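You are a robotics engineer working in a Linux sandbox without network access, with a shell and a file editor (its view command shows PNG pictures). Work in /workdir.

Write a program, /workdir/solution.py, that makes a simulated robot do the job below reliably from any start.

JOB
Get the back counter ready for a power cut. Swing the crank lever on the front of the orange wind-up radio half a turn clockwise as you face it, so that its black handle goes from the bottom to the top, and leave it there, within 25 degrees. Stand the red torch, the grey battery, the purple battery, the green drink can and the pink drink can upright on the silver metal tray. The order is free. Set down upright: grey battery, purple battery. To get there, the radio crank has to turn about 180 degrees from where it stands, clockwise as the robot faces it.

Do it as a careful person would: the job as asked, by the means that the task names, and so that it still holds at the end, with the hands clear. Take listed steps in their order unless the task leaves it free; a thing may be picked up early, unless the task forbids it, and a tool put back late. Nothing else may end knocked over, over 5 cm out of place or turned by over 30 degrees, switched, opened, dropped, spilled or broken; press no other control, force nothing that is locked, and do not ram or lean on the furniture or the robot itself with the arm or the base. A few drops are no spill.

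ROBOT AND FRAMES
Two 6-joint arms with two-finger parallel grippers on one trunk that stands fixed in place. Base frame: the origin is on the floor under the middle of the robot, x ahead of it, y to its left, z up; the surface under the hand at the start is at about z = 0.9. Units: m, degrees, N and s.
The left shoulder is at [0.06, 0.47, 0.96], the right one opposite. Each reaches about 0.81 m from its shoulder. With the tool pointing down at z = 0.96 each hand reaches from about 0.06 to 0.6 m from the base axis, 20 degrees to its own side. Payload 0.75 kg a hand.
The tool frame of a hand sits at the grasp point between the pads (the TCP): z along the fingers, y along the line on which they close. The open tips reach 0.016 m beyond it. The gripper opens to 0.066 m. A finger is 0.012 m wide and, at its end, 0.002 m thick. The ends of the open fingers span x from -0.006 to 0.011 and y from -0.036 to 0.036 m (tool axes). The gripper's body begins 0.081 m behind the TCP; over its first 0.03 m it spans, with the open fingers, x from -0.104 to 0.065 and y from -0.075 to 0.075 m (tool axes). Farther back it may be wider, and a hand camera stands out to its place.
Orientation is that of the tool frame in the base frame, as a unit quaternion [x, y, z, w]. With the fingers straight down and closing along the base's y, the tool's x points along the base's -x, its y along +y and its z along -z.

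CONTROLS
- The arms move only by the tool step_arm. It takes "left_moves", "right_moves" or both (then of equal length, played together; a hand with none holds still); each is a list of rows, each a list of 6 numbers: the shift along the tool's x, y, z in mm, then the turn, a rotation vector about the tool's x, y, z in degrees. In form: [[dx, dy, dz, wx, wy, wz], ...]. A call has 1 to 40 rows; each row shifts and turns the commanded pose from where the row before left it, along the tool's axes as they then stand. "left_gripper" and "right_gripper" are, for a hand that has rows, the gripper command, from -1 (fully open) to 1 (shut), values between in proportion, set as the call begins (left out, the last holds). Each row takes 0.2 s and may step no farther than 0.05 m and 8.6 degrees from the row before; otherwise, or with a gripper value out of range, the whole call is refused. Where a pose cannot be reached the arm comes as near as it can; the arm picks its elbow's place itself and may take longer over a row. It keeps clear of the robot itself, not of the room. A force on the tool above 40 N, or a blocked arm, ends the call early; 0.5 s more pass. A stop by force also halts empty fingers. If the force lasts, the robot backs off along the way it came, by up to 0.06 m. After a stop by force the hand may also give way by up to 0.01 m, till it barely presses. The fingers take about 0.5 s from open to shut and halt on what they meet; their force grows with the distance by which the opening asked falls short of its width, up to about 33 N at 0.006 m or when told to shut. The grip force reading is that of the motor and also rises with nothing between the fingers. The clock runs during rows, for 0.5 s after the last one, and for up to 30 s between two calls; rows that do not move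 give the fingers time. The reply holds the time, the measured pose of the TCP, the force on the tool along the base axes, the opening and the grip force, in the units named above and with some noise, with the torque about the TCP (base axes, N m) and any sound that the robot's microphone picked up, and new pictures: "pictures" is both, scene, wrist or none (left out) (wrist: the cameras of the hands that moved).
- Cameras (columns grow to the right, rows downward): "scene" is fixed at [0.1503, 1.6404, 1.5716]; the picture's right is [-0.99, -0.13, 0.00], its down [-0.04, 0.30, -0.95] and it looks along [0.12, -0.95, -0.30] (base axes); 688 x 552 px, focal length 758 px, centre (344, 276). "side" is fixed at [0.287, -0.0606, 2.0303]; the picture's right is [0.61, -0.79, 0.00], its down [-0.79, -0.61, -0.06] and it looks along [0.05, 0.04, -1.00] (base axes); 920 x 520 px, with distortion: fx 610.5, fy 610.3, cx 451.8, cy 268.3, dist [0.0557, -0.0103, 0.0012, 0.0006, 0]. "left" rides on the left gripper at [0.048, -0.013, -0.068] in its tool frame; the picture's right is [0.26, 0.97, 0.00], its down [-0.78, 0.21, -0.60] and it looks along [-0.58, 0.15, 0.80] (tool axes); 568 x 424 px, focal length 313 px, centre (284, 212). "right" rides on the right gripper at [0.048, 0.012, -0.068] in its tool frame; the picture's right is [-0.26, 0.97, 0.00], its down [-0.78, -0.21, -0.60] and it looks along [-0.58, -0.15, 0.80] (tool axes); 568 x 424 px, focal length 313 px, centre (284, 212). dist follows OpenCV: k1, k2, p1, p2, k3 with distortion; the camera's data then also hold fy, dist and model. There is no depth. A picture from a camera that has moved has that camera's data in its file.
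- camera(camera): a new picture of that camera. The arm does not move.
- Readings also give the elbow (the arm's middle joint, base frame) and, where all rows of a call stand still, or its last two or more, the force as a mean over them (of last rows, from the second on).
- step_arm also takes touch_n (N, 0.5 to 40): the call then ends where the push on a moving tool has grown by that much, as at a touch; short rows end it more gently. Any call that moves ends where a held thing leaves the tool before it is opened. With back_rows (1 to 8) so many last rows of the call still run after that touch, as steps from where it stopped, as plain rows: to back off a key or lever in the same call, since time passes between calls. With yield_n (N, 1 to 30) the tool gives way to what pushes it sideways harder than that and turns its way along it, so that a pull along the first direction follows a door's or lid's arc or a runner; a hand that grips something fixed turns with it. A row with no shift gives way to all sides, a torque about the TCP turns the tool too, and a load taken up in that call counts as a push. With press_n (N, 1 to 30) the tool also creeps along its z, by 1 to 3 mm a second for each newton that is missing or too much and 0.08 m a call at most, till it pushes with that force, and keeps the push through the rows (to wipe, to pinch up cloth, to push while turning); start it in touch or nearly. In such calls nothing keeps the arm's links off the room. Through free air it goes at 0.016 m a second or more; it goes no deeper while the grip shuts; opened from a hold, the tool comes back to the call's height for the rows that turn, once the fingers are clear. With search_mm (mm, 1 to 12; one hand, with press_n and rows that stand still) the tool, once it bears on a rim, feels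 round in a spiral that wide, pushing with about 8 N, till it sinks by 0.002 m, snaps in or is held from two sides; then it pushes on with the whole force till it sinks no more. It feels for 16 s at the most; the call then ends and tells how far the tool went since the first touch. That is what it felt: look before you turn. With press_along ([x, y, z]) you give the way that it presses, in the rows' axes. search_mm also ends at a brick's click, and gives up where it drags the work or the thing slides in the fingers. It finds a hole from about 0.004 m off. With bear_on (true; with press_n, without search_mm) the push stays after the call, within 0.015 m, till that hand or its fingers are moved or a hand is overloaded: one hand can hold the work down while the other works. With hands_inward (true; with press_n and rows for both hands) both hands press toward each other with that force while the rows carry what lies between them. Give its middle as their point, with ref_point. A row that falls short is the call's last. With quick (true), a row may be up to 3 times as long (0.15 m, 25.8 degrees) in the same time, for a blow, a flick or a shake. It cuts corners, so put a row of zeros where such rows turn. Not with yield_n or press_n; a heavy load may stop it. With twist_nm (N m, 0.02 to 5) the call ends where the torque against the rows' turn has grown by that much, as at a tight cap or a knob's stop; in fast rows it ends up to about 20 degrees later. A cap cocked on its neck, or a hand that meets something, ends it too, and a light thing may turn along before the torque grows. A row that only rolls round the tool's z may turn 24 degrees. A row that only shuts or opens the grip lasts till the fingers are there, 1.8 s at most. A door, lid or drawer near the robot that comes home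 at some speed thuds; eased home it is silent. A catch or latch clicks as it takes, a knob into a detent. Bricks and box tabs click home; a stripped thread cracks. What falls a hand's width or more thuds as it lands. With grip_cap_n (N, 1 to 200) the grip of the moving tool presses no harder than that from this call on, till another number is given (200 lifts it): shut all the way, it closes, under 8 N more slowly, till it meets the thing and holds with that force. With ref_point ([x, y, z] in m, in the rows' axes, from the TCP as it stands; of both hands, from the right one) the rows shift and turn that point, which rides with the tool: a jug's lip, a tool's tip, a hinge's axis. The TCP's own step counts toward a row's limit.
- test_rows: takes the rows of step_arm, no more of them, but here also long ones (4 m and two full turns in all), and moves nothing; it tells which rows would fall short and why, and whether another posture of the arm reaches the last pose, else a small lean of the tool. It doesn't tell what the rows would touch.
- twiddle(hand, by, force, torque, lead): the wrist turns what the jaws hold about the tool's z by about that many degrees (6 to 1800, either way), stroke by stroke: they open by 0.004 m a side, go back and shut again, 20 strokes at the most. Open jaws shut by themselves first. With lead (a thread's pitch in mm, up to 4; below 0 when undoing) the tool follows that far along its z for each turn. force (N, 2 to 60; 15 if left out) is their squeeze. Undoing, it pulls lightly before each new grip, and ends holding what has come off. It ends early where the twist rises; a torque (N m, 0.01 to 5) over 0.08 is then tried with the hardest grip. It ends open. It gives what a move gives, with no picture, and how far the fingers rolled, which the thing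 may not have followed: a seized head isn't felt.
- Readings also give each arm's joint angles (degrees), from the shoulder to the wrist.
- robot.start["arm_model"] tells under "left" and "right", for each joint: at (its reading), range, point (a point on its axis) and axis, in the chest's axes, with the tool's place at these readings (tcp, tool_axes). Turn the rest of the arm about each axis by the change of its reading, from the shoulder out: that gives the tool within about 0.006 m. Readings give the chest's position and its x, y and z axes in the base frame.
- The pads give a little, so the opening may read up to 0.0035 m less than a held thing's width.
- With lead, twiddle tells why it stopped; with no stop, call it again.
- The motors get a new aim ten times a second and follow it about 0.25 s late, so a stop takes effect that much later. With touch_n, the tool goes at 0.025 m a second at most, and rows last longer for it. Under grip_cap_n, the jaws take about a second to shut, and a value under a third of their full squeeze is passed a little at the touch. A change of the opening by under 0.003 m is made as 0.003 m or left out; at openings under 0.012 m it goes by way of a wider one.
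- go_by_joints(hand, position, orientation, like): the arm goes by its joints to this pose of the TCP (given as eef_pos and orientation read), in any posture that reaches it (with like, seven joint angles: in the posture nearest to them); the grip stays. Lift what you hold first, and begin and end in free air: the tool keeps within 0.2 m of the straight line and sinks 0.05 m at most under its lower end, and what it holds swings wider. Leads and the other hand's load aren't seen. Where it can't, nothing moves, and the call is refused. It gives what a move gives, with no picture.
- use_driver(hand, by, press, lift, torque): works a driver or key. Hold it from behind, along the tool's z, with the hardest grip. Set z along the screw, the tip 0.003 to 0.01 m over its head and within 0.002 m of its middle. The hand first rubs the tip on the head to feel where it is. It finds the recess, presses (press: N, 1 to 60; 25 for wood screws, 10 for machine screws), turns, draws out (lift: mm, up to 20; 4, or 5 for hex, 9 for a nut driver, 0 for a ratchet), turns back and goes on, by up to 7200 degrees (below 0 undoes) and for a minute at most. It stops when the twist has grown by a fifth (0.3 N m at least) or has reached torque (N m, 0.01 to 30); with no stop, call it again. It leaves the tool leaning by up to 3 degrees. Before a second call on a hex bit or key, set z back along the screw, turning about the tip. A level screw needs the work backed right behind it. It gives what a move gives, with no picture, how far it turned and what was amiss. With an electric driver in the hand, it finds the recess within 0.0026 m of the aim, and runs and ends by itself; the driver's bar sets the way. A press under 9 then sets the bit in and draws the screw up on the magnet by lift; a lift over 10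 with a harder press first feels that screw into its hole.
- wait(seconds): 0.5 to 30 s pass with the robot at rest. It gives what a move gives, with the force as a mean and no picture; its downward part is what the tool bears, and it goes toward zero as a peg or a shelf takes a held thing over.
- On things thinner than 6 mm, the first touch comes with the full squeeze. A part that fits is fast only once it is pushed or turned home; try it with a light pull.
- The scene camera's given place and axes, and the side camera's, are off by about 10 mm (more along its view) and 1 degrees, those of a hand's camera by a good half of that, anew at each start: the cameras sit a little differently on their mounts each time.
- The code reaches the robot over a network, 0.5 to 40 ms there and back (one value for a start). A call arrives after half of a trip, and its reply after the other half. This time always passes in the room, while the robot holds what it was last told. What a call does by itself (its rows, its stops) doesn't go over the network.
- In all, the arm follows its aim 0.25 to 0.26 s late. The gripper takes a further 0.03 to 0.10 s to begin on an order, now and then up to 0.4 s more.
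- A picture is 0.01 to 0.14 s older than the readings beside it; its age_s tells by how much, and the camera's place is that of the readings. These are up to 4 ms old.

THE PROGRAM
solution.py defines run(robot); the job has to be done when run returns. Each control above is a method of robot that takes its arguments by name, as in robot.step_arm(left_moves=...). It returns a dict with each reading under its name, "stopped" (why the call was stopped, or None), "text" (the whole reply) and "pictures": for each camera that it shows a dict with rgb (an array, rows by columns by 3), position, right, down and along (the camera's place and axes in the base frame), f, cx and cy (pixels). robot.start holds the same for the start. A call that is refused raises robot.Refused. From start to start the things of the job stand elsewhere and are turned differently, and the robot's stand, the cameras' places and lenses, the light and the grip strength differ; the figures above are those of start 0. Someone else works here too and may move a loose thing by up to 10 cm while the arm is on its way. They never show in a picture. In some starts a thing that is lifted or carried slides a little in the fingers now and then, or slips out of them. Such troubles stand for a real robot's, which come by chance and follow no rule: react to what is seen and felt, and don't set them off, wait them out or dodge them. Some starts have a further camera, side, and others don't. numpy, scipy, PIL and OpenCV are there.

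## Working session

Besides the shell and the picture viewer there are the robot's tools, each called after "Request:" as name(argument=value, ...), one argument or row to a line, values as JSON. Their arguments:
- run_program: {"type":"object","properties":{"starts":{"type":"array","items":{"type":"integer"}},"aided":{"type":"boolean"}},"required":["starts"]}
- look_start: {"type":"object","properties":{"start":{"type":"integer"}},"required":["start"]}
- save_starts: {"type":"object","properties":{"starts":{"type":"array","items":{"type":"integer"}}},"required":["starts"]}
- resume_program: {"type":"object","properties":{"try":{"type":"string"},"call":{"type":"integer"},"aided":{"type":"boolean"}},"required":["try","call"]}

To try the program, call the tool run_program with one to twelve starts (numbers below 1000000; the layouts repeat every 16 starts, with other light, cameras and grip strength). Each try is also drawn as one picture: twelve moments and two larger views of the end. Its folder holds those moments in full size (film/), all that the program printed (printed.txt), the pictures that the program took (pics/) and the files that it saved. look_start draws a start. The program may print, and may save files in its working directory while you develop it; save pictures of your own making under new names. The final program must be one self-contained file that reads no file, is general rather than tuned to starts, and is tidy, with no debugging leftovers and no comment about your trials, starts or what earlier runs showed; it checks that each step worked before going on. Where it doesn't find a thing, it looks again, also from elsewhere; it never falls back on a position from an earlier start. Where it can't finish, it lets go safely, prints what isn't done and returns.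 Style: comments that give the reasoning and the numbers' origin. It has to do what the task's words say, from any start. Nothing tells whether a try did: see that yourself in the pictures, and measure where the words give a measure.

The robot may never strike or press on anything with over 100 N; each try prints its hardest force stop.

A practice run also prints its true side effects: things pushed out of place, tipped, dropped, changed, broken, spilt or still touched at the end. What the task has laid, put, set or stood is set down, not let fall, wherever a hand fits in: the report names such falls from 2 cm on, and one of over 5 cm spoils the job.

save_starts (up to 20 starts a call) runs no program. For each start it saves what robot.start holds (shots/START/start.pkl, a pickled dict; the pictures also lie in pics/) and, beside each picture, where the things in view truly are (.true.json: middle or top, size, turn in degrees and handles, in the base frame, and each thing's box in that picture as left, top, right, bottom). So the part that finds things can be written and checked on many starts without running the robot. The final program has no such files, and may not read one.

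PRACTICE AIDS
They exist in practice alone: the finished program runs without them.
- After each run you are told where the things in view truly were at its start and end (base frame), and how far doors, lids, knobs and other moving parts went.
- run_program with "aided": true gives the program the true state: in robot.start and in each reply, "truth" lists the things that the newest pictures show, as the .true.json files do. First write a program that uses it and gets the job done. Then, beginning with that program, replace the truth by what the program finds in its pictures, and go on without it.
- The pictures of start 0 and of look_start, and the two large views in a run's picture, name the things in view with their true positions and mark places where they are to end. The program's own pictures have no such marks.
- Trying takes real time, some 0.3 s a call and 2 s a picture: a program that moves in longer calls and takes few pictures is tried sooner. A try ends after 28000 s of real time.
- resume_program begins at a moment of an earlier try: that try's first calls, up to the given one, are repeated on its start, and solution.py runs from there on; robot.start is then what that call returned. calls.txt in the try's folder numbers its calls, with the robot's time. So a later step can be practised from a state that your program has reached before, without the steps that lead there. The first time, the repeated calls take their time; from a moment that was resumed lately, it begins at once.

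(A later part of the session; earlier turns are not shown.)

```bash
cd /workdir; mkdir -p tools view; cat > tools/truth.py <<'E'
import json,glob,pickle,sys
import numpy as np
def things(s):
    out={}
    for f in sorted(glob.glob(f'/workdir/shots/{s}/pics/*.true.json')):
        for t in json.load(open(f))['things']:
            out[(t['name'],tuple(t['centre']))]=t
    return list(out.values())
if __name__=='__main__':
  for s in map(int,sys.argv[1:]):
    d=pickle.load(open(f'/workdir/shots/{s}/start.pkl','rb'))
    print('==',s,list(d['pictures']),d['left_eef_pos'],d['right_eef_pos'],d['chest position'], 'scene',d['pictures']['scene']['position'],d['pictures']['scene']['f'], 'side',d['pictures']['side']['position'] if 'side' in d['pictures'] else None, d['arm_model']['left']['point'][1])
    for t in sorted(things(s),key=lambda t:t['name']):
        if t['name']=='pod key': print('   key',t['centre']); continue
        print('  ',{k:v for k,v in t.items() if k not in('box','moves','shut_open','tilt')})
E
python3 tools/truth.py 0 1 2 3 4 5 6 7 8 9 10 11 12 13 14 15
```

```text
== 0 ['scene', 'right', 'left', 'side'] [0.2745, 0.0954, 1.1134] [0.2592, -0.13, 1.1143] [-0.0001, 0.0001, 0.9599] scene [0.1503 1.6404 1.5716] 758.3 side [ 0.287  -0.0606  2.0303] [0.06, 0.47, 0.0]
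   {'name': 'baking tray', 'centre': [0.475, 0.037, 0.909], 'size': [0.39, 0.27, 0.018], 'yaw': 82.0, 'foot_top_z': [0.9, 0.918]}
   {'name': 'drink can', 'centre': [0.364, 0.408, 0.967], 'size': [0.058, 0.058, 0.134], 'yaw': 133.0, 'foot_top_z': [0.9, 1.034]}
   {'name': 'drink can', 'centre': [0.368, 0.303, 0.967], 'size': [0.058, 0.058, 0.134], 'yaw': -91.0, 'foot_top_z': [0.9, 1.034]}
   key [0.565, 0.309, 0.904]
   key [0.565, 0.366, 0.904]
   {'name': 'radio crank', 'centre': [0.657, 0.09, 0.961], 'handles': [[0.623, 0.09, 0.935]], 'axis': [1.0, 0.0, 0.0], 'pivot': [0.685, 0.09, 0.985], 'now': 0.0}
   {'name': 'torch', 'centre': [0.38, -0.243, 0.975], 'size': [0.054, 0.054, 0.15], 'yaw': 52.0, 'foot_top_z': [0.9, 1.05]}
   {'name': 'torch battery', 'centre': [0.308, -0.386, 0.93], 'size': [0.033, 0.033, 0.061], 'yaw': -103.0, 'foot_top_z': [0.9, 0.961]}
   {'name': 'torch battery', 'centre': [0.503, -0.314, 0.93], 'size': [0.033, 0.033, 0.061], 'yaw': 45.0, 'foot_top_z': [0.9, 0.961]}
   {'name': 'wind-up radio power switch', 'centre': [0.67, 0.2, 1.035], 'handles': [[0.666, 0.2, 1.035]], 'axis': [1.0, 0.0, 0.0], 'pivot': [0.685, 0.2, 1.035], 'now': 0.0}
== 1 ['scene', 'right', 'left', 'side'] [0.396, 0.4696, 1.1101] [0.3239, -0.2652, 1.1151] [-0.0001, -0.0001, 0.9598] scene [ 0.2646 -0.8336  1.2143] 633.5 side [ 0.7424 -0.1122  1.8987] [0.06, 0.47, 0.0]
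   {'name': 'baking tray', 'centre': [0.462, -0.105, 0.909], 'size': [0.39, 0.27, 0.018], 'yaw': 3.0, 'foot_top_z': [0.9, 0.918]}
   {'name': 'drink can', 'centre': [0.393, 0.206, 0.967], 'size': [0.058, 0.058, 0.134], 'yaw': -157.0, 'foot_top_z': [0.9, 1.034]}
   {'name': 'drink can', 'centre': [0.559, 0.103, 0.967], 'size': [0.058, 0.058, 0.134], 'yaw': -95.0, 'foot_top_z': [0.9, 1.034]}
   {'name': 'petty cash box', 'centre': [0.725, 0.62, 0.926], 'size': [0.25, 0.168, 0.053], 'yaw': -90.0, 'foot_top_z': [0.9, 0.953]}
   {'name': 'petty cash box lid', 'centre': [0.723, 0.62, 0.976], 'handles': [[0.638, 0.62, 0.96]], 'axis': [0.0, 1.0, 0.0], 'pivot': [0.811, 0.62, 0.954], 'now': -0.0}
   key [0.616, 0.407, 0.904]
   key [0.616, 0.35, 0.904]
   key [0.616, 0.293, 0.904]
   key [0.615, 0.237, 0.904]
   {'name': 'radio crank', 'centre': [0.707, -0.16, 0.961], 'handles': [[0.673, -0.16, 0.935]], 'axis': [1.0, 0.0, 0.0], 'pivot': [0.735, -0.16, 0.985], 'now': 0.0}
   {'name': 'silver coin', 'centre': [0.585, 0.8, 0.901], 'size': [0.021, 0.021, 0.002], 'yaw': 90.0, 'foot_top_z': [0.9, 0.902]}
   {'name': 'torch', 'centre': [0.362, -0.361, 0.975], 'size': [0.054, 0.054, 0.15], 'yaw': 51.0, 'foot_top_z': [0.9, 1.05]}
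   {'name': 'torch battery', 'centre': [0.499, -0.315, 0.93], 'size': [0.033, 0.033, 0.061], 'yaw': 85.0, 'foot_top_z': [0.9, 0.961]}
   {'name': 'torch battery', 'centre': [0.56, -0.293, 0.93], 'size': [0.033, 0.033, 0.061], 'yaw': -6.0, 'foot_top_z': [0.9, 0.961]}
== 2 ['scene', 'right', 'left', 'side'] [0.3004, 0.4705, 1.1571] [0.3096, -0.282, 1.1769] [-0.0, -0.0001, 0.9599] scene [-0.4261 -1.0982  1.4238] 758.3 side [0.7738 0.0583 2.0225] [0.06, 0.47, 0.0]
   {'name': 'baking tray', 'centre': [0.408, -0.135, 0.909], 'size': [0.39, 0.27, 0.018], 'yaw': -87.0, 'foot_top_z': [0.9, 0.918]}
   {'name': 'drink can', 'centre': [0.389, 0.263, 0.967], 'size': [0.058, 0.058, 0.134], 'yaw': 38.0, 'foot_top_z': [0.9, 1.034]}
   {'name': 'drink can', 'centre': [0.363, 0.148, 0.967], 'size': [0.058, 0.058, 0.134], 'yaw': 133.0, 'foot_top_z': [0.9, 1.034]}
   key [0.586, 0.3, 0.904]
   key [0.586, 0.243, 0.904]
   {'name': 'radio crank', 'centre': [0.707, -0.16, 0.961], 'handles': [[0.673, -0.16, 0.935]], 'axis': [1.0, 0.0, 0.0], 'pivot': [0.735, -0.16, 0.985], 'now': 0.0}
   {'name': 'torch', 'centre': [0.41, -0.465, 0.975], 'size': [0.054, 0.054, 0.15], 'yaw': -179.0, 'foot_top_z': [0.9, 1.05]}
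   {'name': 'torch battery', 'centre': [0.519, -0.614, 0.93], 'size': [0.033, 0.033, 0.061], 'yaw': -22.0, 'foot_top_z': [0.9, 0.961]}
   {'name': 'torch battery', 'centre': [0.596, -0.366, 0.93], 'size': [0.033, 0.033, 0.061], 'yaw': -98.0, 'foot_top_z': [0.9, 0.961]}
== 3 ['scene', 'right', 'left', 'side'] [0.2703, 0.1072, 1.1137] [0.2771, -0.0854, 1.113] [0.0001, -0.0001, 0.9598] scene [ 0.5789 -0.8099  1.2448] 657.3 side [ 0.6875 -0.0811  1.9452] [0.06, 0.47, 0.0]
   {'name': 'baking tray', 'centre': [0.458, 0.031, 0.909], 'size': [0.39, 0.27, 0.018], 'yaw': 15.0, 'foot_top_z': [0.9, 0.918]}
   {'name': 'drink can', 'centre': [0.386, 0.47, 0.967], 'size': [0.058, 0.058, 0.134], 'yaw': -135.0, 'foot_top_z': [0.9, 1.034]}
   {'name': 'drink can', 'centre': [0.451, 0.289, 0.967], 'size': [0.058, 0.058, 0.134], 'yaw': 16.0, 'foot_top_z': [0.9, 1.034]}
   key [0.533, 0.38, 0.904]
   {'name': 'radio crank', 'centre': [0.657, 0.09, 0.961], 'handles': [[0.623, 0.09, 0.935]], 'axis': [1.0, 0.0, 0.0], 'pivot': [0.685, 0.09, 0.985], 'now': 0.0}
   {'name': 'torch', 'centre': [0.35, -0.215, 0.975], 'size': [0.054, 0.054, 0.15], 'yaw': -152.0, 'foot_top_z': [0.9, 1.05]}
   {'name': 'torch battery', 'centre': [0.412, -0.322, 0.93], 'size': [0.033, 0.033, 0.061], 'yaw': 139.0, 'foot_top_z': [0.9, 0.961]}
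   {'name': 'torch battery', 'centre': [0.571, -0.219, 0.93], 'size': [0.033, 0.033, 0.061], 'yaw': -39.0, 'foot_top_z': [0.9, 0.961]}
   {'name': 'wind-up radio power switch', 'centre': [0.67, 0.2, 1.035], 'handles': [[0.666, 0.2, 1.035]], 'axis': [1.0, 0.0, 0.0], 'pivot': [0.685, 0.2, 1.035], 'now': 0.0}
== 4 ['scene', 'right', 'left', 'side'] [0.3201, 0.2699, 1.115] [0.3, -0.4706, 1.1574] [-0.0001, -0.0001, 0.9601] scene [0.4741 0.9807 1.2919] 758.3 side [ 0.6946 -0.0582  1.9856] [0.06, 0.47, 0.0]
   {'name': 'baking tray', 'centre': [0.479, 0.142, 0.909], 'size': [0.39, 0.27, 0.018], 'yaw': 102.0, 'foot_top_z': [0.9, 0.918]}
   {'name': 'drink can', 'centre': [0.344, 0.523, 0.967], 'size': [0.058, 0.058, 0.134], 'yaw': -59.0, 'foot_top_z': [0.9, 1.034]}
   {'name': 'drink can', 'centre': [0.433, 0.468, 0.967], 'size': [0.058, 0.058, 0.134], 'yaw': -3.0, 'foot_top_z': [0.9, 1.034]}
   key [0.599, 0.43, 0.904]
   key [0.6, 0.486, 0.904]
   key [0.6, 0.543, 0.904]
   {'name': 'post tray', 'centre': [0.585, -0.5, 0.932], 'size': [0.255, 0.345, 0.065], 'yaw': -90.0, 'foot_top_z': [0.9, 0.965]}
   {'name': 'radio crank', 'centre': [0.657, 0.14, 0.961], 'handles': [[0.623, 0.14, 0.935]], 'axis': [1.0, 0.0, 0.0], 'pivot': [0.685, 0.14, 0.985], 'now': 0.0}
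   {'name': 'torch', 'centre': [0.402, -0.143, 0.975], 'size': [0.054, 0.054, 0.15], 'yaw': 105.0, 'foot_top_z': [0.9, 1.05]}
   {'name': 'torch battery', 'centre': [0.341, -0.252, 0.93], 'size': [0.033, 0.033, 0.061], 'yaw': -22.0, 'foot_top_z': [0.9, 0.961]}
   {'name': 'torch battery', 'centre': [0.511, -0.242, 0.93], 'size': [0.033, 0.033, 0.061], 'yaw': -160.0, 'foot_top_z': [0.9, 0.961]}
   {'name': 'wind-up radio power switch', 'centre': [0.67, 0.25, 1.035], 'handles': [[0.666, 0.25, 1.035]], 'axis': [1.0, 0.0, 0.0], 'pivot': [0.685, 0.25, 1.035], 'now': 0.0}
== 5 ['scene', 'right', 'left', 'side'] [0.3961, 0.4708, 1.109] [0.2876, -0.2074, 1.1145] [0.0, 0.0, 0.96] scene [ 0.4274 -0.9112  1.3068] 595.5 side [0.6027 0.3475 1.9478] [0.06, 0.47, 0.0]
   {'name': 'baking tray', 'centre': [0.443, -0.106, 0.909], 'size': [0.39, 0.27, 0.018], 'yaw': -68.0, 'foot_top_z': [0.9, 0.918]}
   {'name': 'drink can', 'centre': [0.445, 0.176, 0.967], 'size': [0.058, 0.058, 0.134], 'yaw': -4.0, 'foot_top_z': [0.9, 1.034]}
   {'name': 'drink can', 'centre': [0.482, 0.272, 0.967], 'size': [0.058, 0.058, 0.134], 'yaw': -169.0, 'foot_top_z': [0.9, 1.034]}
   {'name': 'petty cash box', 'centre': [0.675, 0.67, 0.926], 'size': [0.25, 0.168, 0.053], 'yaw': -90.0, 'foot_top_z': [0.9, 0.953]}
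   {'name': 'petty cash box lid', 'centre': [0.673, 0.67, 0.976], 'handles': [[0.588, 0.67, 0.96]], 'axis': [0.0, 1.0, 0.0], 'pivot': [0.761, 0.67, 0.954], 'now': -0.0}
   key [0.675, 0.35, 0.904]
   key [0.675, 0.293, 0.904]
   key [0.675, 0.236, 0.904]
   key [0.674, 0.18, 0.904]
   {'name': 'radio crank', 'centre': [0.657, -0.11, 0.961], 'handles': [[0.623, -0.11, 0.935]], 'axis': [1.0, 0.0, 0.0], 'pivot': [0.685, -0.11, 0.985], 'now': 0.0}
   {'name': 'torch', 'centre': [0.416, -0.398, 0.975], 'size': [0.054, 0.054, 0.15], 'yaw': -16.0, 'foot_top_z': [0.9, 1.05]}
   {'name': 'torch battery', 'centre': [0.504, -0.434, 0.93], 'size': [0.033, 0.033, 0.061], 'yaw': 68.0, 'foot_top_z': [0.9, 0.961]}
   {'name': 'torch battery', 'centre': [0.688, -0.394, 0.93], 'size': [0.033, 0.033, 0.061], 'yaw': -2.0, 'foot_top_z': [0.9, 0.961]}
   {'name': 'wind-up radio power switch', 'centre': [0.67, 0.0, 1.035], 'handles': [[0.666, 0.0, 1.035]], 'axis': [1.0, 0.0, 0.0], 'pivot': [0.685, 0.0, 1.035], 'now': 0.0}
== 6 ['scene', 'right', 'left', 'side'] [0.2643, 0.1204, 1.1146] [0.2753, -0.0926, 1.1338] [0.0001, 0.0, 0.96] scene [ 0.3149 -0.8097  1.2215] 758.3 side [ 0.5527 -0.0461  2.3199] [0.06, 0.47, 0.0]
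   {'name': 'baking tray', 'centre': [0.387, 0.072, 0.909], 'size': [0.39, 0.27, 0.018], 'yaw': -77.0, 'foot_top_z': [0.9, 0.918]}
   {'name': 'drink can', 'centre': [0.324, 0.351, 0.967], 'size': [0.058, 0.058, 0.134], 'yaw': -179.0, 'foot_top_z': [0.9, 1.034]}
   {'name': 'drink can', 'centre': [0.375, 0.442, 0.967], 'size': [0.058, 0.058, 0.134], 'yaw': 24.0, 'foot_top_z': [0.9, 1.034]}
   key [0.535, 0.38, 0.904]
   key [0.536, 0.436, 0.904]
   {'name': 'radio crank', 'centre': [0.657, 0.09, 0.961], 'handles': [[0.623, 0.09, 0.935]], 'axis': [1.0, 0.0, 0.0], 'pivot': [0.685, 0.09, 0.985], 'now': 0.0}
   {'name': 'torch', 'centre': [0.285, -0.231, 0.975], 'size': [0.054, 0.054, 0.15], 'yaw': 58.0, 'foot_top_z': [0.9, 1.05]}
   {'name': 'torch battery', 'centre': [0.436, -0.276, 0.93], 'size': [0.033, 0.033, 0.061], 'yaw': 2.0, 'foot_top_z': [0.9, 0.961]}
   {'name': 'torch battery', 'centre': [0.562, -0.21, 0.93], 'size': [0.033, 0.033, 0.061], 'yaw': -134.0, 'foot_top_z': [0.9, 0.961]}
   {'name': 'wind-up radio power switch', 'centre': [0.67, 0.2, 1.035], 'handles': [[0.666, 0.2, 1.035]], 'axis': [1.0, 0.0, 0.0], 'pivot': [0.685, 0.2, 1.035], 'now': 0.0}
== 7 ['scene', 'right', 'left', 'side'] [0.3128, 0.168, 1.114] [0.2845, -0.0569, 1.1127] [-0.0001, -0.0001, 0.9601] scene [-0.8122  1.2475  1.3541] 758.3 side [ 0.3884 -0.1255  1.9892] [0.06, 0.47, 0.0]
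   {'name': 'baking tray', 'centre': [0.554, 0.101, 0.909], 'size': [0.39, 0.27, 0.018], 'yaw': 91.0, 'foot_top_z': [0.9, 0.918]}
   {'name': 'drink can', 'centre': [0.572, 0.522, 0.967], 'size': [0.058, 0.058, 0.134], 'yaw': -87.0, 'foot_top_z': [0.9, 1.034]}
   {'name': 'drink can', 'centre': [0.551, 0.427, 0.967], 'size': [0.058, 0.058, 0.134], 'yaw': -86.0, 'foot_top_z': [0.9, 1.034]}
   {'name': 'radio crank', 'centre': [0.707, 0.14, 0.961], 'handles': [[0.673, 0.14, 0.935]], 'axis': [1.0, 0.0, 0.0], 'pivot': [0.735, 0.14, 0.985], 'now': 0.0}
   {'name': 'torch', 'centre': [0.354, -0.107, 0.975], 'size': [0.054, 0.054, 0.15], 'yaw': -111.0, 'foot_top_z': [0.9, 1.05]}
   {'name': 'torch battery', 'centre': [0.442, -0.279, 0.93], 'size': [0.033, 0.033, 0.061], 'yaw': 131.0, 'foot_top_z': [0.9, 0.961]}
   {'name': 'torch battery', 'centre': [0.554, -0.133, 0.93], 'size': [0.033, 0.033, 0.061], 'yaw': -88.0, 'foot_top_z': [0.9, 0.961]}
   {'name': 'wind-up radio power switch', 'centre': [0.72, 0.25, 1.035], 'handles': [[0.716, 0.25, 1.035]], 'axis': [1.0, 0.0, 0.0], 'pivot': [0.735, 0.25, 1.035], 'now': 0.0}
== 8 ['scene', 'right', 'left', 'side'] [0.2592, 0.1313, 1.1387] [0.2627, -0.1224, 1.1139] [-0.0001, 0.0, 0.9601] scene [0.383  0.915  1.3464] 758.3 side [ 0.4312 -0.0968  2.0134] [0.06, 0.47, 0.0]
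   {'name': 'baking tray', 'centre': [0.484, -0.008, 0.909], 'size': [0.39, 0.27, 0.018], 'yaw': -5.0, 'foot_top_z': [0.9, 0.918]}
   {'name': 'drink can', 'centre': [0.331, 0.406, 0.967], 'size': [0.058, 0.058, 0.134], 'yaw': 176.0, 'foot_top_z': [0.9, 1.034]}
   {'name': 'drink can', 'centre': [0.42, 0.23, 0.967], 'size': [0.058, 0.058, 0.134], 'yaw': 32.0, 'foot_top_z': [0.9, 1.034]}
   key [0.615, 0.324, 0.904]
   {'name': 'radio crank', 'centre': [0.707, 0.14, 0.961], 'handles': [[0.673, 0.14, 0.935]], 'axis': [1.0, 0.0, 0.0], 'pivot': [0.735, 0.14, 0.985], 'now': 0.0}
   {'name': 'torch', 'centre': [0.334, -0.369, 0.975], 'size': [0.054, 0.054, 0.15], 'yaw': 44.0, 'foot_top_z': [0.9, 1.05]}
   {'name': 'torch battery', 'centre': [0.504, -0.3, 0.93], 'size': [0.033, 0.033, 0.061], 'yaw': 107.0, 'foot_top_z': [0.9, 0.961]}
   {'name': 'torch battery', 'centre': [0.467, -0.229, 0.93], 'size': [0.033, 0.033, 0.061], 'yaw': -177.0, 'foot_top_z': [0.9, 0.961]}
== 9 ['scene', 'right', 'left', 'side'] [0.2731, 0.099, 1.1142] [0.3136, -0.1652, 1.1143] [0.0, -0.0, 0.9598] scene [0.4269 0.8552 1.4011] 688.3 side [ 0.189  -0.0476  1.9395] [0.06, 0.47, 0.0]
   {'name': 'baking tray', 'centre': [0.453, -0.009, 0.909], 'size': [0.39, 0.27, 0.018], 'yaw': 162.0, 'foot_top_z': [0.9, 0.918]}
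   {'name': 'drink can', 'centre': [0.35, 0.389, 0.967], 'size': [0.058, 0.058, 0.134], 'yaw': 136.0, 'foot_top_z': [0.9, 1.034]}
   {'name': 'drink can', 'centre': [0.479, 0.392, 0.967], 'size': [0.058, 0.058, 0.134], 'yaw': 95.0, 'foot_top_z': [0.9, 1.034]}
   key [0.612, 0.33, 0.904]
   {'name': 'radio crank', 'centre': [0.657, 0.04, 0.961], 'handles': [[0.623, 0.04, 0.935]], 'axis': [1.0, 0.0, 0.0], 'pivot': [0.685, 0.04, 0.985], 'now': 0.0}
   {'name': 'torch', 'centre': [0.442, -0.361, 0.975], 'size': [0.054, 0.054, 0.15], 'yaw': 6.0, 'foot_top_z': [0.9, 1.05]}
   {'name': 'torch battery', 'centre': [0.464, -0.27, 0.93], 'size': [0.033, 0.033, 0.061], 'yaw': -125.0, 'foot_top_z': [0.9, 0.961]}
   {'name': 'torch battery', 'centre': [0.54, -0.308, 0.93], 'size': [0.033, 0.033, 0.061], 'yaw': 175.0, 'foot_top_z': [0.9, 0.961]}
   {'name': 'wind-up radio power switch', 'centre': [0.67, 0.15, 1.035], 'handles': [[0.666, 0.15, 1.035]], 'axis': [1.0, 0.0, 0.0], 'pivot': [0.685, 0.15, 1.035], 'now': 0.0}
== 10 ['scene', 'right', 'left', 'side'] [0.2623, 0.1228, 1.114] [0.2661, -0.1161, 1.1143] [-0.0001, 0.0001, 0.96] scene [0.2523 0.8333 1.3933] 683.5 side [0.5958 0.0304 1.9569] [0.06, 0.47, 0.0]
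   {'name': 'baking tray', 'centre': [0.506, -0.01, 0.909], 'size': [0.39, 0.27, 0.018], 'yaw': -107.0, 'foot_top_z': [0.9, 0.918]}
   {'name': 'drink can', 'centre': [0.314, 0.366, 0.967], 'size': [0.058, 0.058, 0.134], 'yaw': -167.0, 'foot_top_z': [0.9, 1.034]}
   {'name': 'drink can', 'centre': [0.452, 0.281, 0.967], 'size': [0.058, 0.058, 0.134], 'yaw': -90.0, 'foot_top_z': [0.9, 1.034]}
   key [0.565, 0.284, 0.904]
   key [0.566, 0.34, 0.904]
   key [0.566, 0.397, 0.904]
   {'name': 'radio crank', 'centre': [0.657, 0.09, 0.961], 'handles': [[0.623, 0.09, 0.935]], 'axis': [1.0, 0.0, 0.0], 'pivot': [0.685, 0.09, 0.985], 'now': 0.0}
   {'name': 'torch', 'centre': [0.409, -0.344, 0.975], 'size': [0.054, 0.054, 0.15], 'yaw': 66.0, 'foot_top_z': [0.9, 1.05]}
   {'name': 'torch battery', 'centre': [0.333, -0.348, 0.93], 'size': [0.033, 0.033, 0.061], 'yaw': 74.0, 'foot_top_z': [0.9, 0.961]}
   {'name': 'torch battery', 'centre': [0.479, -0.378, 0.93], 'size': [0.033, 0.033, 0.061], 'yaw': -158.0, 'foot_top_z': [0.9, 0.961]}
   {'name': 'wind-up radio power switch', 'centre': [0.67, 0.2, 1.035], 'handles': [[0.666, 0.2, 1.035]], 'axis': [1.0, 0.0, 0.0], 'pivot': [0.685, 0.2, 1.035], 'now': 0.0}
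== 11 ['scene', 'right', 'left', 'side'] [0.2796, 0.0784, 1.113] [0.3051, -0.1808, 1.114] [-0.0, 0.0001, 0.9601] scene [-0.1088 -0.7128  1.2216] 580.5 side [ 0.4203 -0.0946  1.9602] [0.06, 0.47, 0.0]
   {'name': 'baking tray', 'centre': [0.481, -0.014, 0.909], 'size': [0.39, 0.27, 0.018], 'yaw': 8.0, 'foot_top_z': [0.9, 0.918]}
   {'name': 'drink can', 'centre': [0.361, 0.348, 0.967], 'size': [0.058, 0.058, 0.134], 'yaw': 121.0, 'foot_top_z': [0.9, 1.034]}
   {'name': 'drink can', 'centre': [0.393, 0.243, 0.967], 'size': [0.058, 0.058, 0.134], 'yaw': 161.0, 'foot_top_z': [0.9, 1.034]}
   key [0.615, 0.265, 0.904]
   key [0.616, 0.321, 0.904]
   {'name': 'radio crank', 'centre': [0.707, -0.06, 0.961], 'handles': [[0.673, -0.06, 0.935]], 'axis': [1.0, 0.0, 0.0], 'pivot': [0.735, -0.06, 0.985], 'now': 0.0}
   {'name': 'torch', 'centre': [0.474, -0.337, 0.975], 'size': [0.054, 0.054, 0.15], 'yaw': -178.0, 'foot_top_z': [0.9, 1.05]}
   {'name': 'torch battery', 'centre': [0.504, -0.425, 0.93], 'size': [0.033, 0.033, 0.061], 'yaw': -14.0, 'foot_top_z': [0.9, 0.961]}
   {'name': 'torch battery', 'centre': [0.547, -0.265, 0.93], 'size': [0.033, 0.033, 0.061], 'yaw': -126.0, 'foot_top_z': [0.9, 0.961]}
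   {'name': 'wind-up radio power switch', 'centre': [0.72, 0.05, 1.035], 'handles': [[0.716, 0.05, 1.035]], 'axis': [1.0, 0.0, 0.0], 'pivot': [0.735, 0.05, 1.035], 'now': 0.0}
== 12 ['scene', 'right', 'left', 'side'] [0.3095, 0.1733, 1.1139] [0.2837, -0.0622, 1.113] [0.0001, -0.0001, 0.96] scene [0.3476 0.9522 1.3995] 758.3 side [0.5909 0.0816 2.0105] [0.06, 0.47, 0.0]
   {'name': 'baking tray', 'centre': [0.487, 0.164, 0.909], 'size': [0.39, 0.27, 0.018], 'yaw': -178.0, 'foot_top_z': [0.9, 0.918]}
   {'name': 'drink can', 'centre': [0.319, 0.419, 0.967], 'size': [0.058, 0.058, 0.134], 'yaw': 1.0, 'foot_top_z': [0.9, 1.034]}
   {'name': 'drink can', 'centre': [0.457, 0.412, 0.967], 'size': [0.058, 0.058, 0.134], 'yaw': -74.0, 'foot_top_z': [0.9, 1.034]}
   key [0.609, 0.43, 0.904]
   {'name': 'radio crank', 'centre': [0.657, 0.14, 0.961], 'handles': [[0.623, 0.14, 0.935]], 'axis': [1.0, 0.0, 0.0], 'pivot': [0.685, 0.14, 0.985], 'now': 0.0}
   {'name': 'torch', 'centre': [0.361, -0.21, 0.975], 'size': [0.054, 0.054, 0.15], 'yaw': 24.0, 'foot_top_z': [0.9, 1.05]}
   {'name': 'torch battery', 'centre': [0.31, -0.302, 0.93], 'size': [0.033, 0.033, 0.061], 'yaw': 109.0, 'foot_top_z': [0.9, 0.961]}
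   {'name': 'torch battery', 'centre': [0.627, -0.199, 0.93], 'size': [0.033, 0.033, 0.061], 'yaw': 52.0, 'foot_top_z': [0.9, 0.961]}
   {'name': 'wind-up radio power switch', 'centre': [0.67, 0.25, 1.035], 'handles': [[0.666, 0.25, 1.035]], 'axis': [1.0, 0.0, 0.0], 'pivot': [0.685, 0.25, 1.035], 'now': 0.0}
== 13 ['scene', 'right', 'left', 'side'] [0.301, 0.1875, 1.1509] [0.2807, -0.0754, 1.1133] [0.0, 0.0001, 0.9601] scene [ 0.5999 -0.7477  1.2971] 716.8 side [0.6444 0.1844 1.9823] [0.06, 0.47, 0.0]
   {'name': 'baking tray', 'centre': [0.486, 0.162, 0.909], 'size': [0.39, 0.27, 0.018], 'yaw': 19.0, 'foot_top_z': [0.9, 0.918]}
   {'name': 'drink can', 'centre': [0.358, 0.552, 0.967], 'size': [0.058, 0.058, 0.134], 'yaw': 108.0, 'foot_top_z': [0.9, 1.034]}
   {'name': 'drink can', 'centre': [0.414, 0.413, 0.967], 'size': [0.058, 0.058, 0.134], 'yaw': -176.0, 'foot_top_z': [0.9, 1.034]}
   {'name': 'radio crank', 'centre': [0.707, 0.09, 0.961], 'handles': [[0.673, 0.09, 0.935]], 'axis': [1.0, 0.0, 0.0], 'pivot': [0.735, 0.09, 0.985], 'now': 0.0}
   {'name': 'torch', 'centre': [0.511, -0.193, 0.975], 'size': [0.054, 0.054, 0.15], 'yaw': -20.0, 'foot_top_z': [0.9, 1.05]}
   {'name': 'torch battery', 'centre': [0.55, -0.272, 0.93], 'size': [0.033, 0.033, 0.061], 'yaw': -109.0, 'foot_top_z': [0.9, 0.961]}
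   {'name': 'torch battery', 'centre': [0.59, -0.151, 0.93], 'size': [0.033, 0.033, 0.061], 'yaw': -27.0, 'foot_top_z': [0.9, 0.961]}
   {'name': 'wind-up radio power switch', 'centre': [0.72, 0.2, 1.035], 'handles': [[0.716, 0.2, 1.035]], 'axis': [1.0, 0.0, 0.0], 'pivot': [0.735, 0.2, 1.035], 'now': 0.0}
== 14 ['scene', 'right', 'left', 'side'] [0.3327, 0.2549, 1.115] [0.2782, -0.0821, 1.1123] [0.0001, -0.0001, 0.9599] scene [ 0.6503 -0.7643  1.2673] 716.1 side [0.5027 0.0268 1.9888] [0.06, 0.47, 0.0]
   {'name': 'baking tray', 'centre': [0.44, 0.099, 0.909], 'size': [0.39, 0.27, 0.018], 'yaw': 149.0, 'foot_top_z': [0.9, 0.918]}
   {'name': 'drink can', 'centre': [0.37, 0.519, 0.967], 'size': [0.058, 0.058, 0.134], 'yaw': -3.0, 'foot_top_z': [0.9, 1.034]}
   {'name': 'drink can', 'centre': [0.547, 0.45, 0.967], 'size': [0.058, 0.058, 0.134], 'yaw': 97.0, 'foot_top_z': [0.9, 1.034]}
   key [0.694, 0.43, 0.904]
   {'name': 'radio crank', 'centre': [0.657, 0.14, 0.961], 'handles': [[0.623, 0.14, 0.935]], 'axis': [1.0, 0.0, 0.0], 'pivot': [0.685, 0.14, 0.985], 'now': 0.0}
   {'name': 'torch', 'centre': [0.411, -0.17, 0.975], 'size': [0.054, 0.054, 0.15], 'yaw': -66.0, 'foot_top_z': [0.9, 1.05]}
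   {'name': 'torch battery', 'centre': [0.566, -0.308, 0.93], 'size': [0.033, 0.033, 0.061], 'yaw': 165.0, 'foot_top_z': [0.9, 0.961]}
   {'name': 'torch battery', 'centre': [0.483, -0.176, 0.93], 'size': [0.033, 0.033, 0.061], 'yaw': 82.0, 'foot_top_z': [0.9, 0.961]}
   {'name': 'wind-up radio power switch', 'centre': [0.67, 0.25, 1.035], 'handles': [[0.666, 0.25, 1.035]], 'axis': [1.0, 0.0, 0.0], 'pivot': [0.685, 0.25, 1.035], 'now': 0.0}
== 15 ['scene', 'right', 'left', 'side'] [0.3965, 0.4697, 1.1105] [0.3296, -0.2585, 1.1143] [-0.0001, 0.0, 0.96] scene [ 0.54   -0.8425  1.3826] 640.3 side [ 0.3621 -0.2396  2.3282] [0.06, 0.47, 0.0]
   {'name': 'baking tray', 'centre': [0.477, -0.062, 0.909], 'size': [0.39, 0.27, 0.018], 'yaw': -12.0, 'foot_top_z': [0.9, 0.918]}
   {'name': 'drink can', 'centre': [0.474, 0.19, 0.967], 'size': [0.058, 0.058, 0.134], 'yaw': 5.0, 'foot_top_z': [0.9, 1.034]}
   {'name': 'drink can', 'centre': [0.447, 0.311, 0.967], 'size': [0.058, 0.058, 0.134], 'yaw': -8.0, 'foot_top_z': [0.9, 1.034]}
   {'name': 'petty cash box', 'centre': [0.725, 0.62, 0.926], 'size': [0.25, 0.168, 0.053], 'yaw': -90.0, 'foot_top_z': [0.9, 0.953]}
   {'name': 'petty cash box lid', 'centre': [0.723, 0.62, 0.976], 'handles': [[0.638, 0.62, 0.96]], 'axis': [0.0, 1.0, 0.0], 'pivot': [0.811, 0.62, 0.954], 'now': -0.0}
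   key [0.616, 0.436, 0.904]
   key [0.616, 0.379, 0.904]
   key [0.616, 0.322, 0.904]
   key [0.615, 0.266, 0.904]
   {'name': 'radio crank', 'centre': [0.707, -0.16, 0.961], 'handles': [[0.673, -0.16, 0.935]], 'axis': [1.0, 0.0, 0.0], 'pivot': [0.735, -0.16, 0.985], 'now': 0.0}
   {'name': 'torch', 'centre': [0.419, -0.373, 0.975], 'size': [0.054, 0.054, 0.15], 'yaw': 103.0, 'foot_top_z': [0.9, 1.05]}
   {'name': 'torch battery', 'centre': [0.517, -0.389, 0.93], 'size': [0.033, 0.033, 0.061], 'yaw': -53.0, 'foot_top_z': [0.9, 0.961]}
   {'name': 'torch battery', 'centre': [0.624, -0.378, 0.93], 'size': [0.033, 0.033, 0.061], 'yaw': -148.0, 'foot_top_z': [0.9, 0.961]}
   {'name': 'wind-up radio power switch', 'centre': [0.72, -0.05, 1.035], 'handles': [[0.716, -0.05, 1.035]], 'axis': [1.0, 0.0, 0.0], 'pivot': [0.735, -0.05, 1.035], 'now': 0.0}
```

```bash
cd /workdir; cat > tools/mont.py <<'E'
import pickle,sys,cv2,numpy as np
def mont(ims,cols,scale=1.0):
    h=max(i.shape[0] for i in ims);w=max(i.shape[1] for i in ims)
    rows=(len(ims)+cols-1)//cols
    M=np.zeros((rows*h,cols*w,3),np.uint8)
    for k,i in enumerate(ims):
        M[k//cols*h:k//cols*h+i.shape[0],k%cols*w:k%cols*w+i.shape[1]]=i
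    if scale!=1: M=cv2.resize(M,None,fx=scale,fy=scale,interpolation=cv2.INTER_AREA if scale<1 else cv2.INTER_CUBIC)
    return M
if __name__=='__main__':
    cam=sys.argv[1]; out=sys.argv[2]; cols=int(sys.argv[3]); sc=float(sys.argv[4])
    ims=[]
    for s in sys.argv[5:]:
        d=pickle.load(open(f'/workdir/shots/{s}/start.pkl','rb'))
        if cam in d['pictures']:
            i=d['pictures'][cam]['rgb'][:,:,::-1].copy()
            cv2.putText(i,s,(5,25),0,0.9,(0,255,255),2); ims.append(i)
    cv2.imwrite(out,mont(ims,cols,sc))
E
python3 tools/mont.py scene view/sc_a.png 3 0.9 0 1 2 3 4 5; python3 tools/mont.py scene view/sc_b.png 3 0.9 6 7 8 9 10 11;python3 tools/mont.py scene view/sc_c.png 2 0.9 12 13 14 15;  python3 tools/mont.py side view/side.png 3 0.66 0 1 2 3 4 5 6 7 8 9 10 11 12 13 14 15
```

```text
(no output)
```

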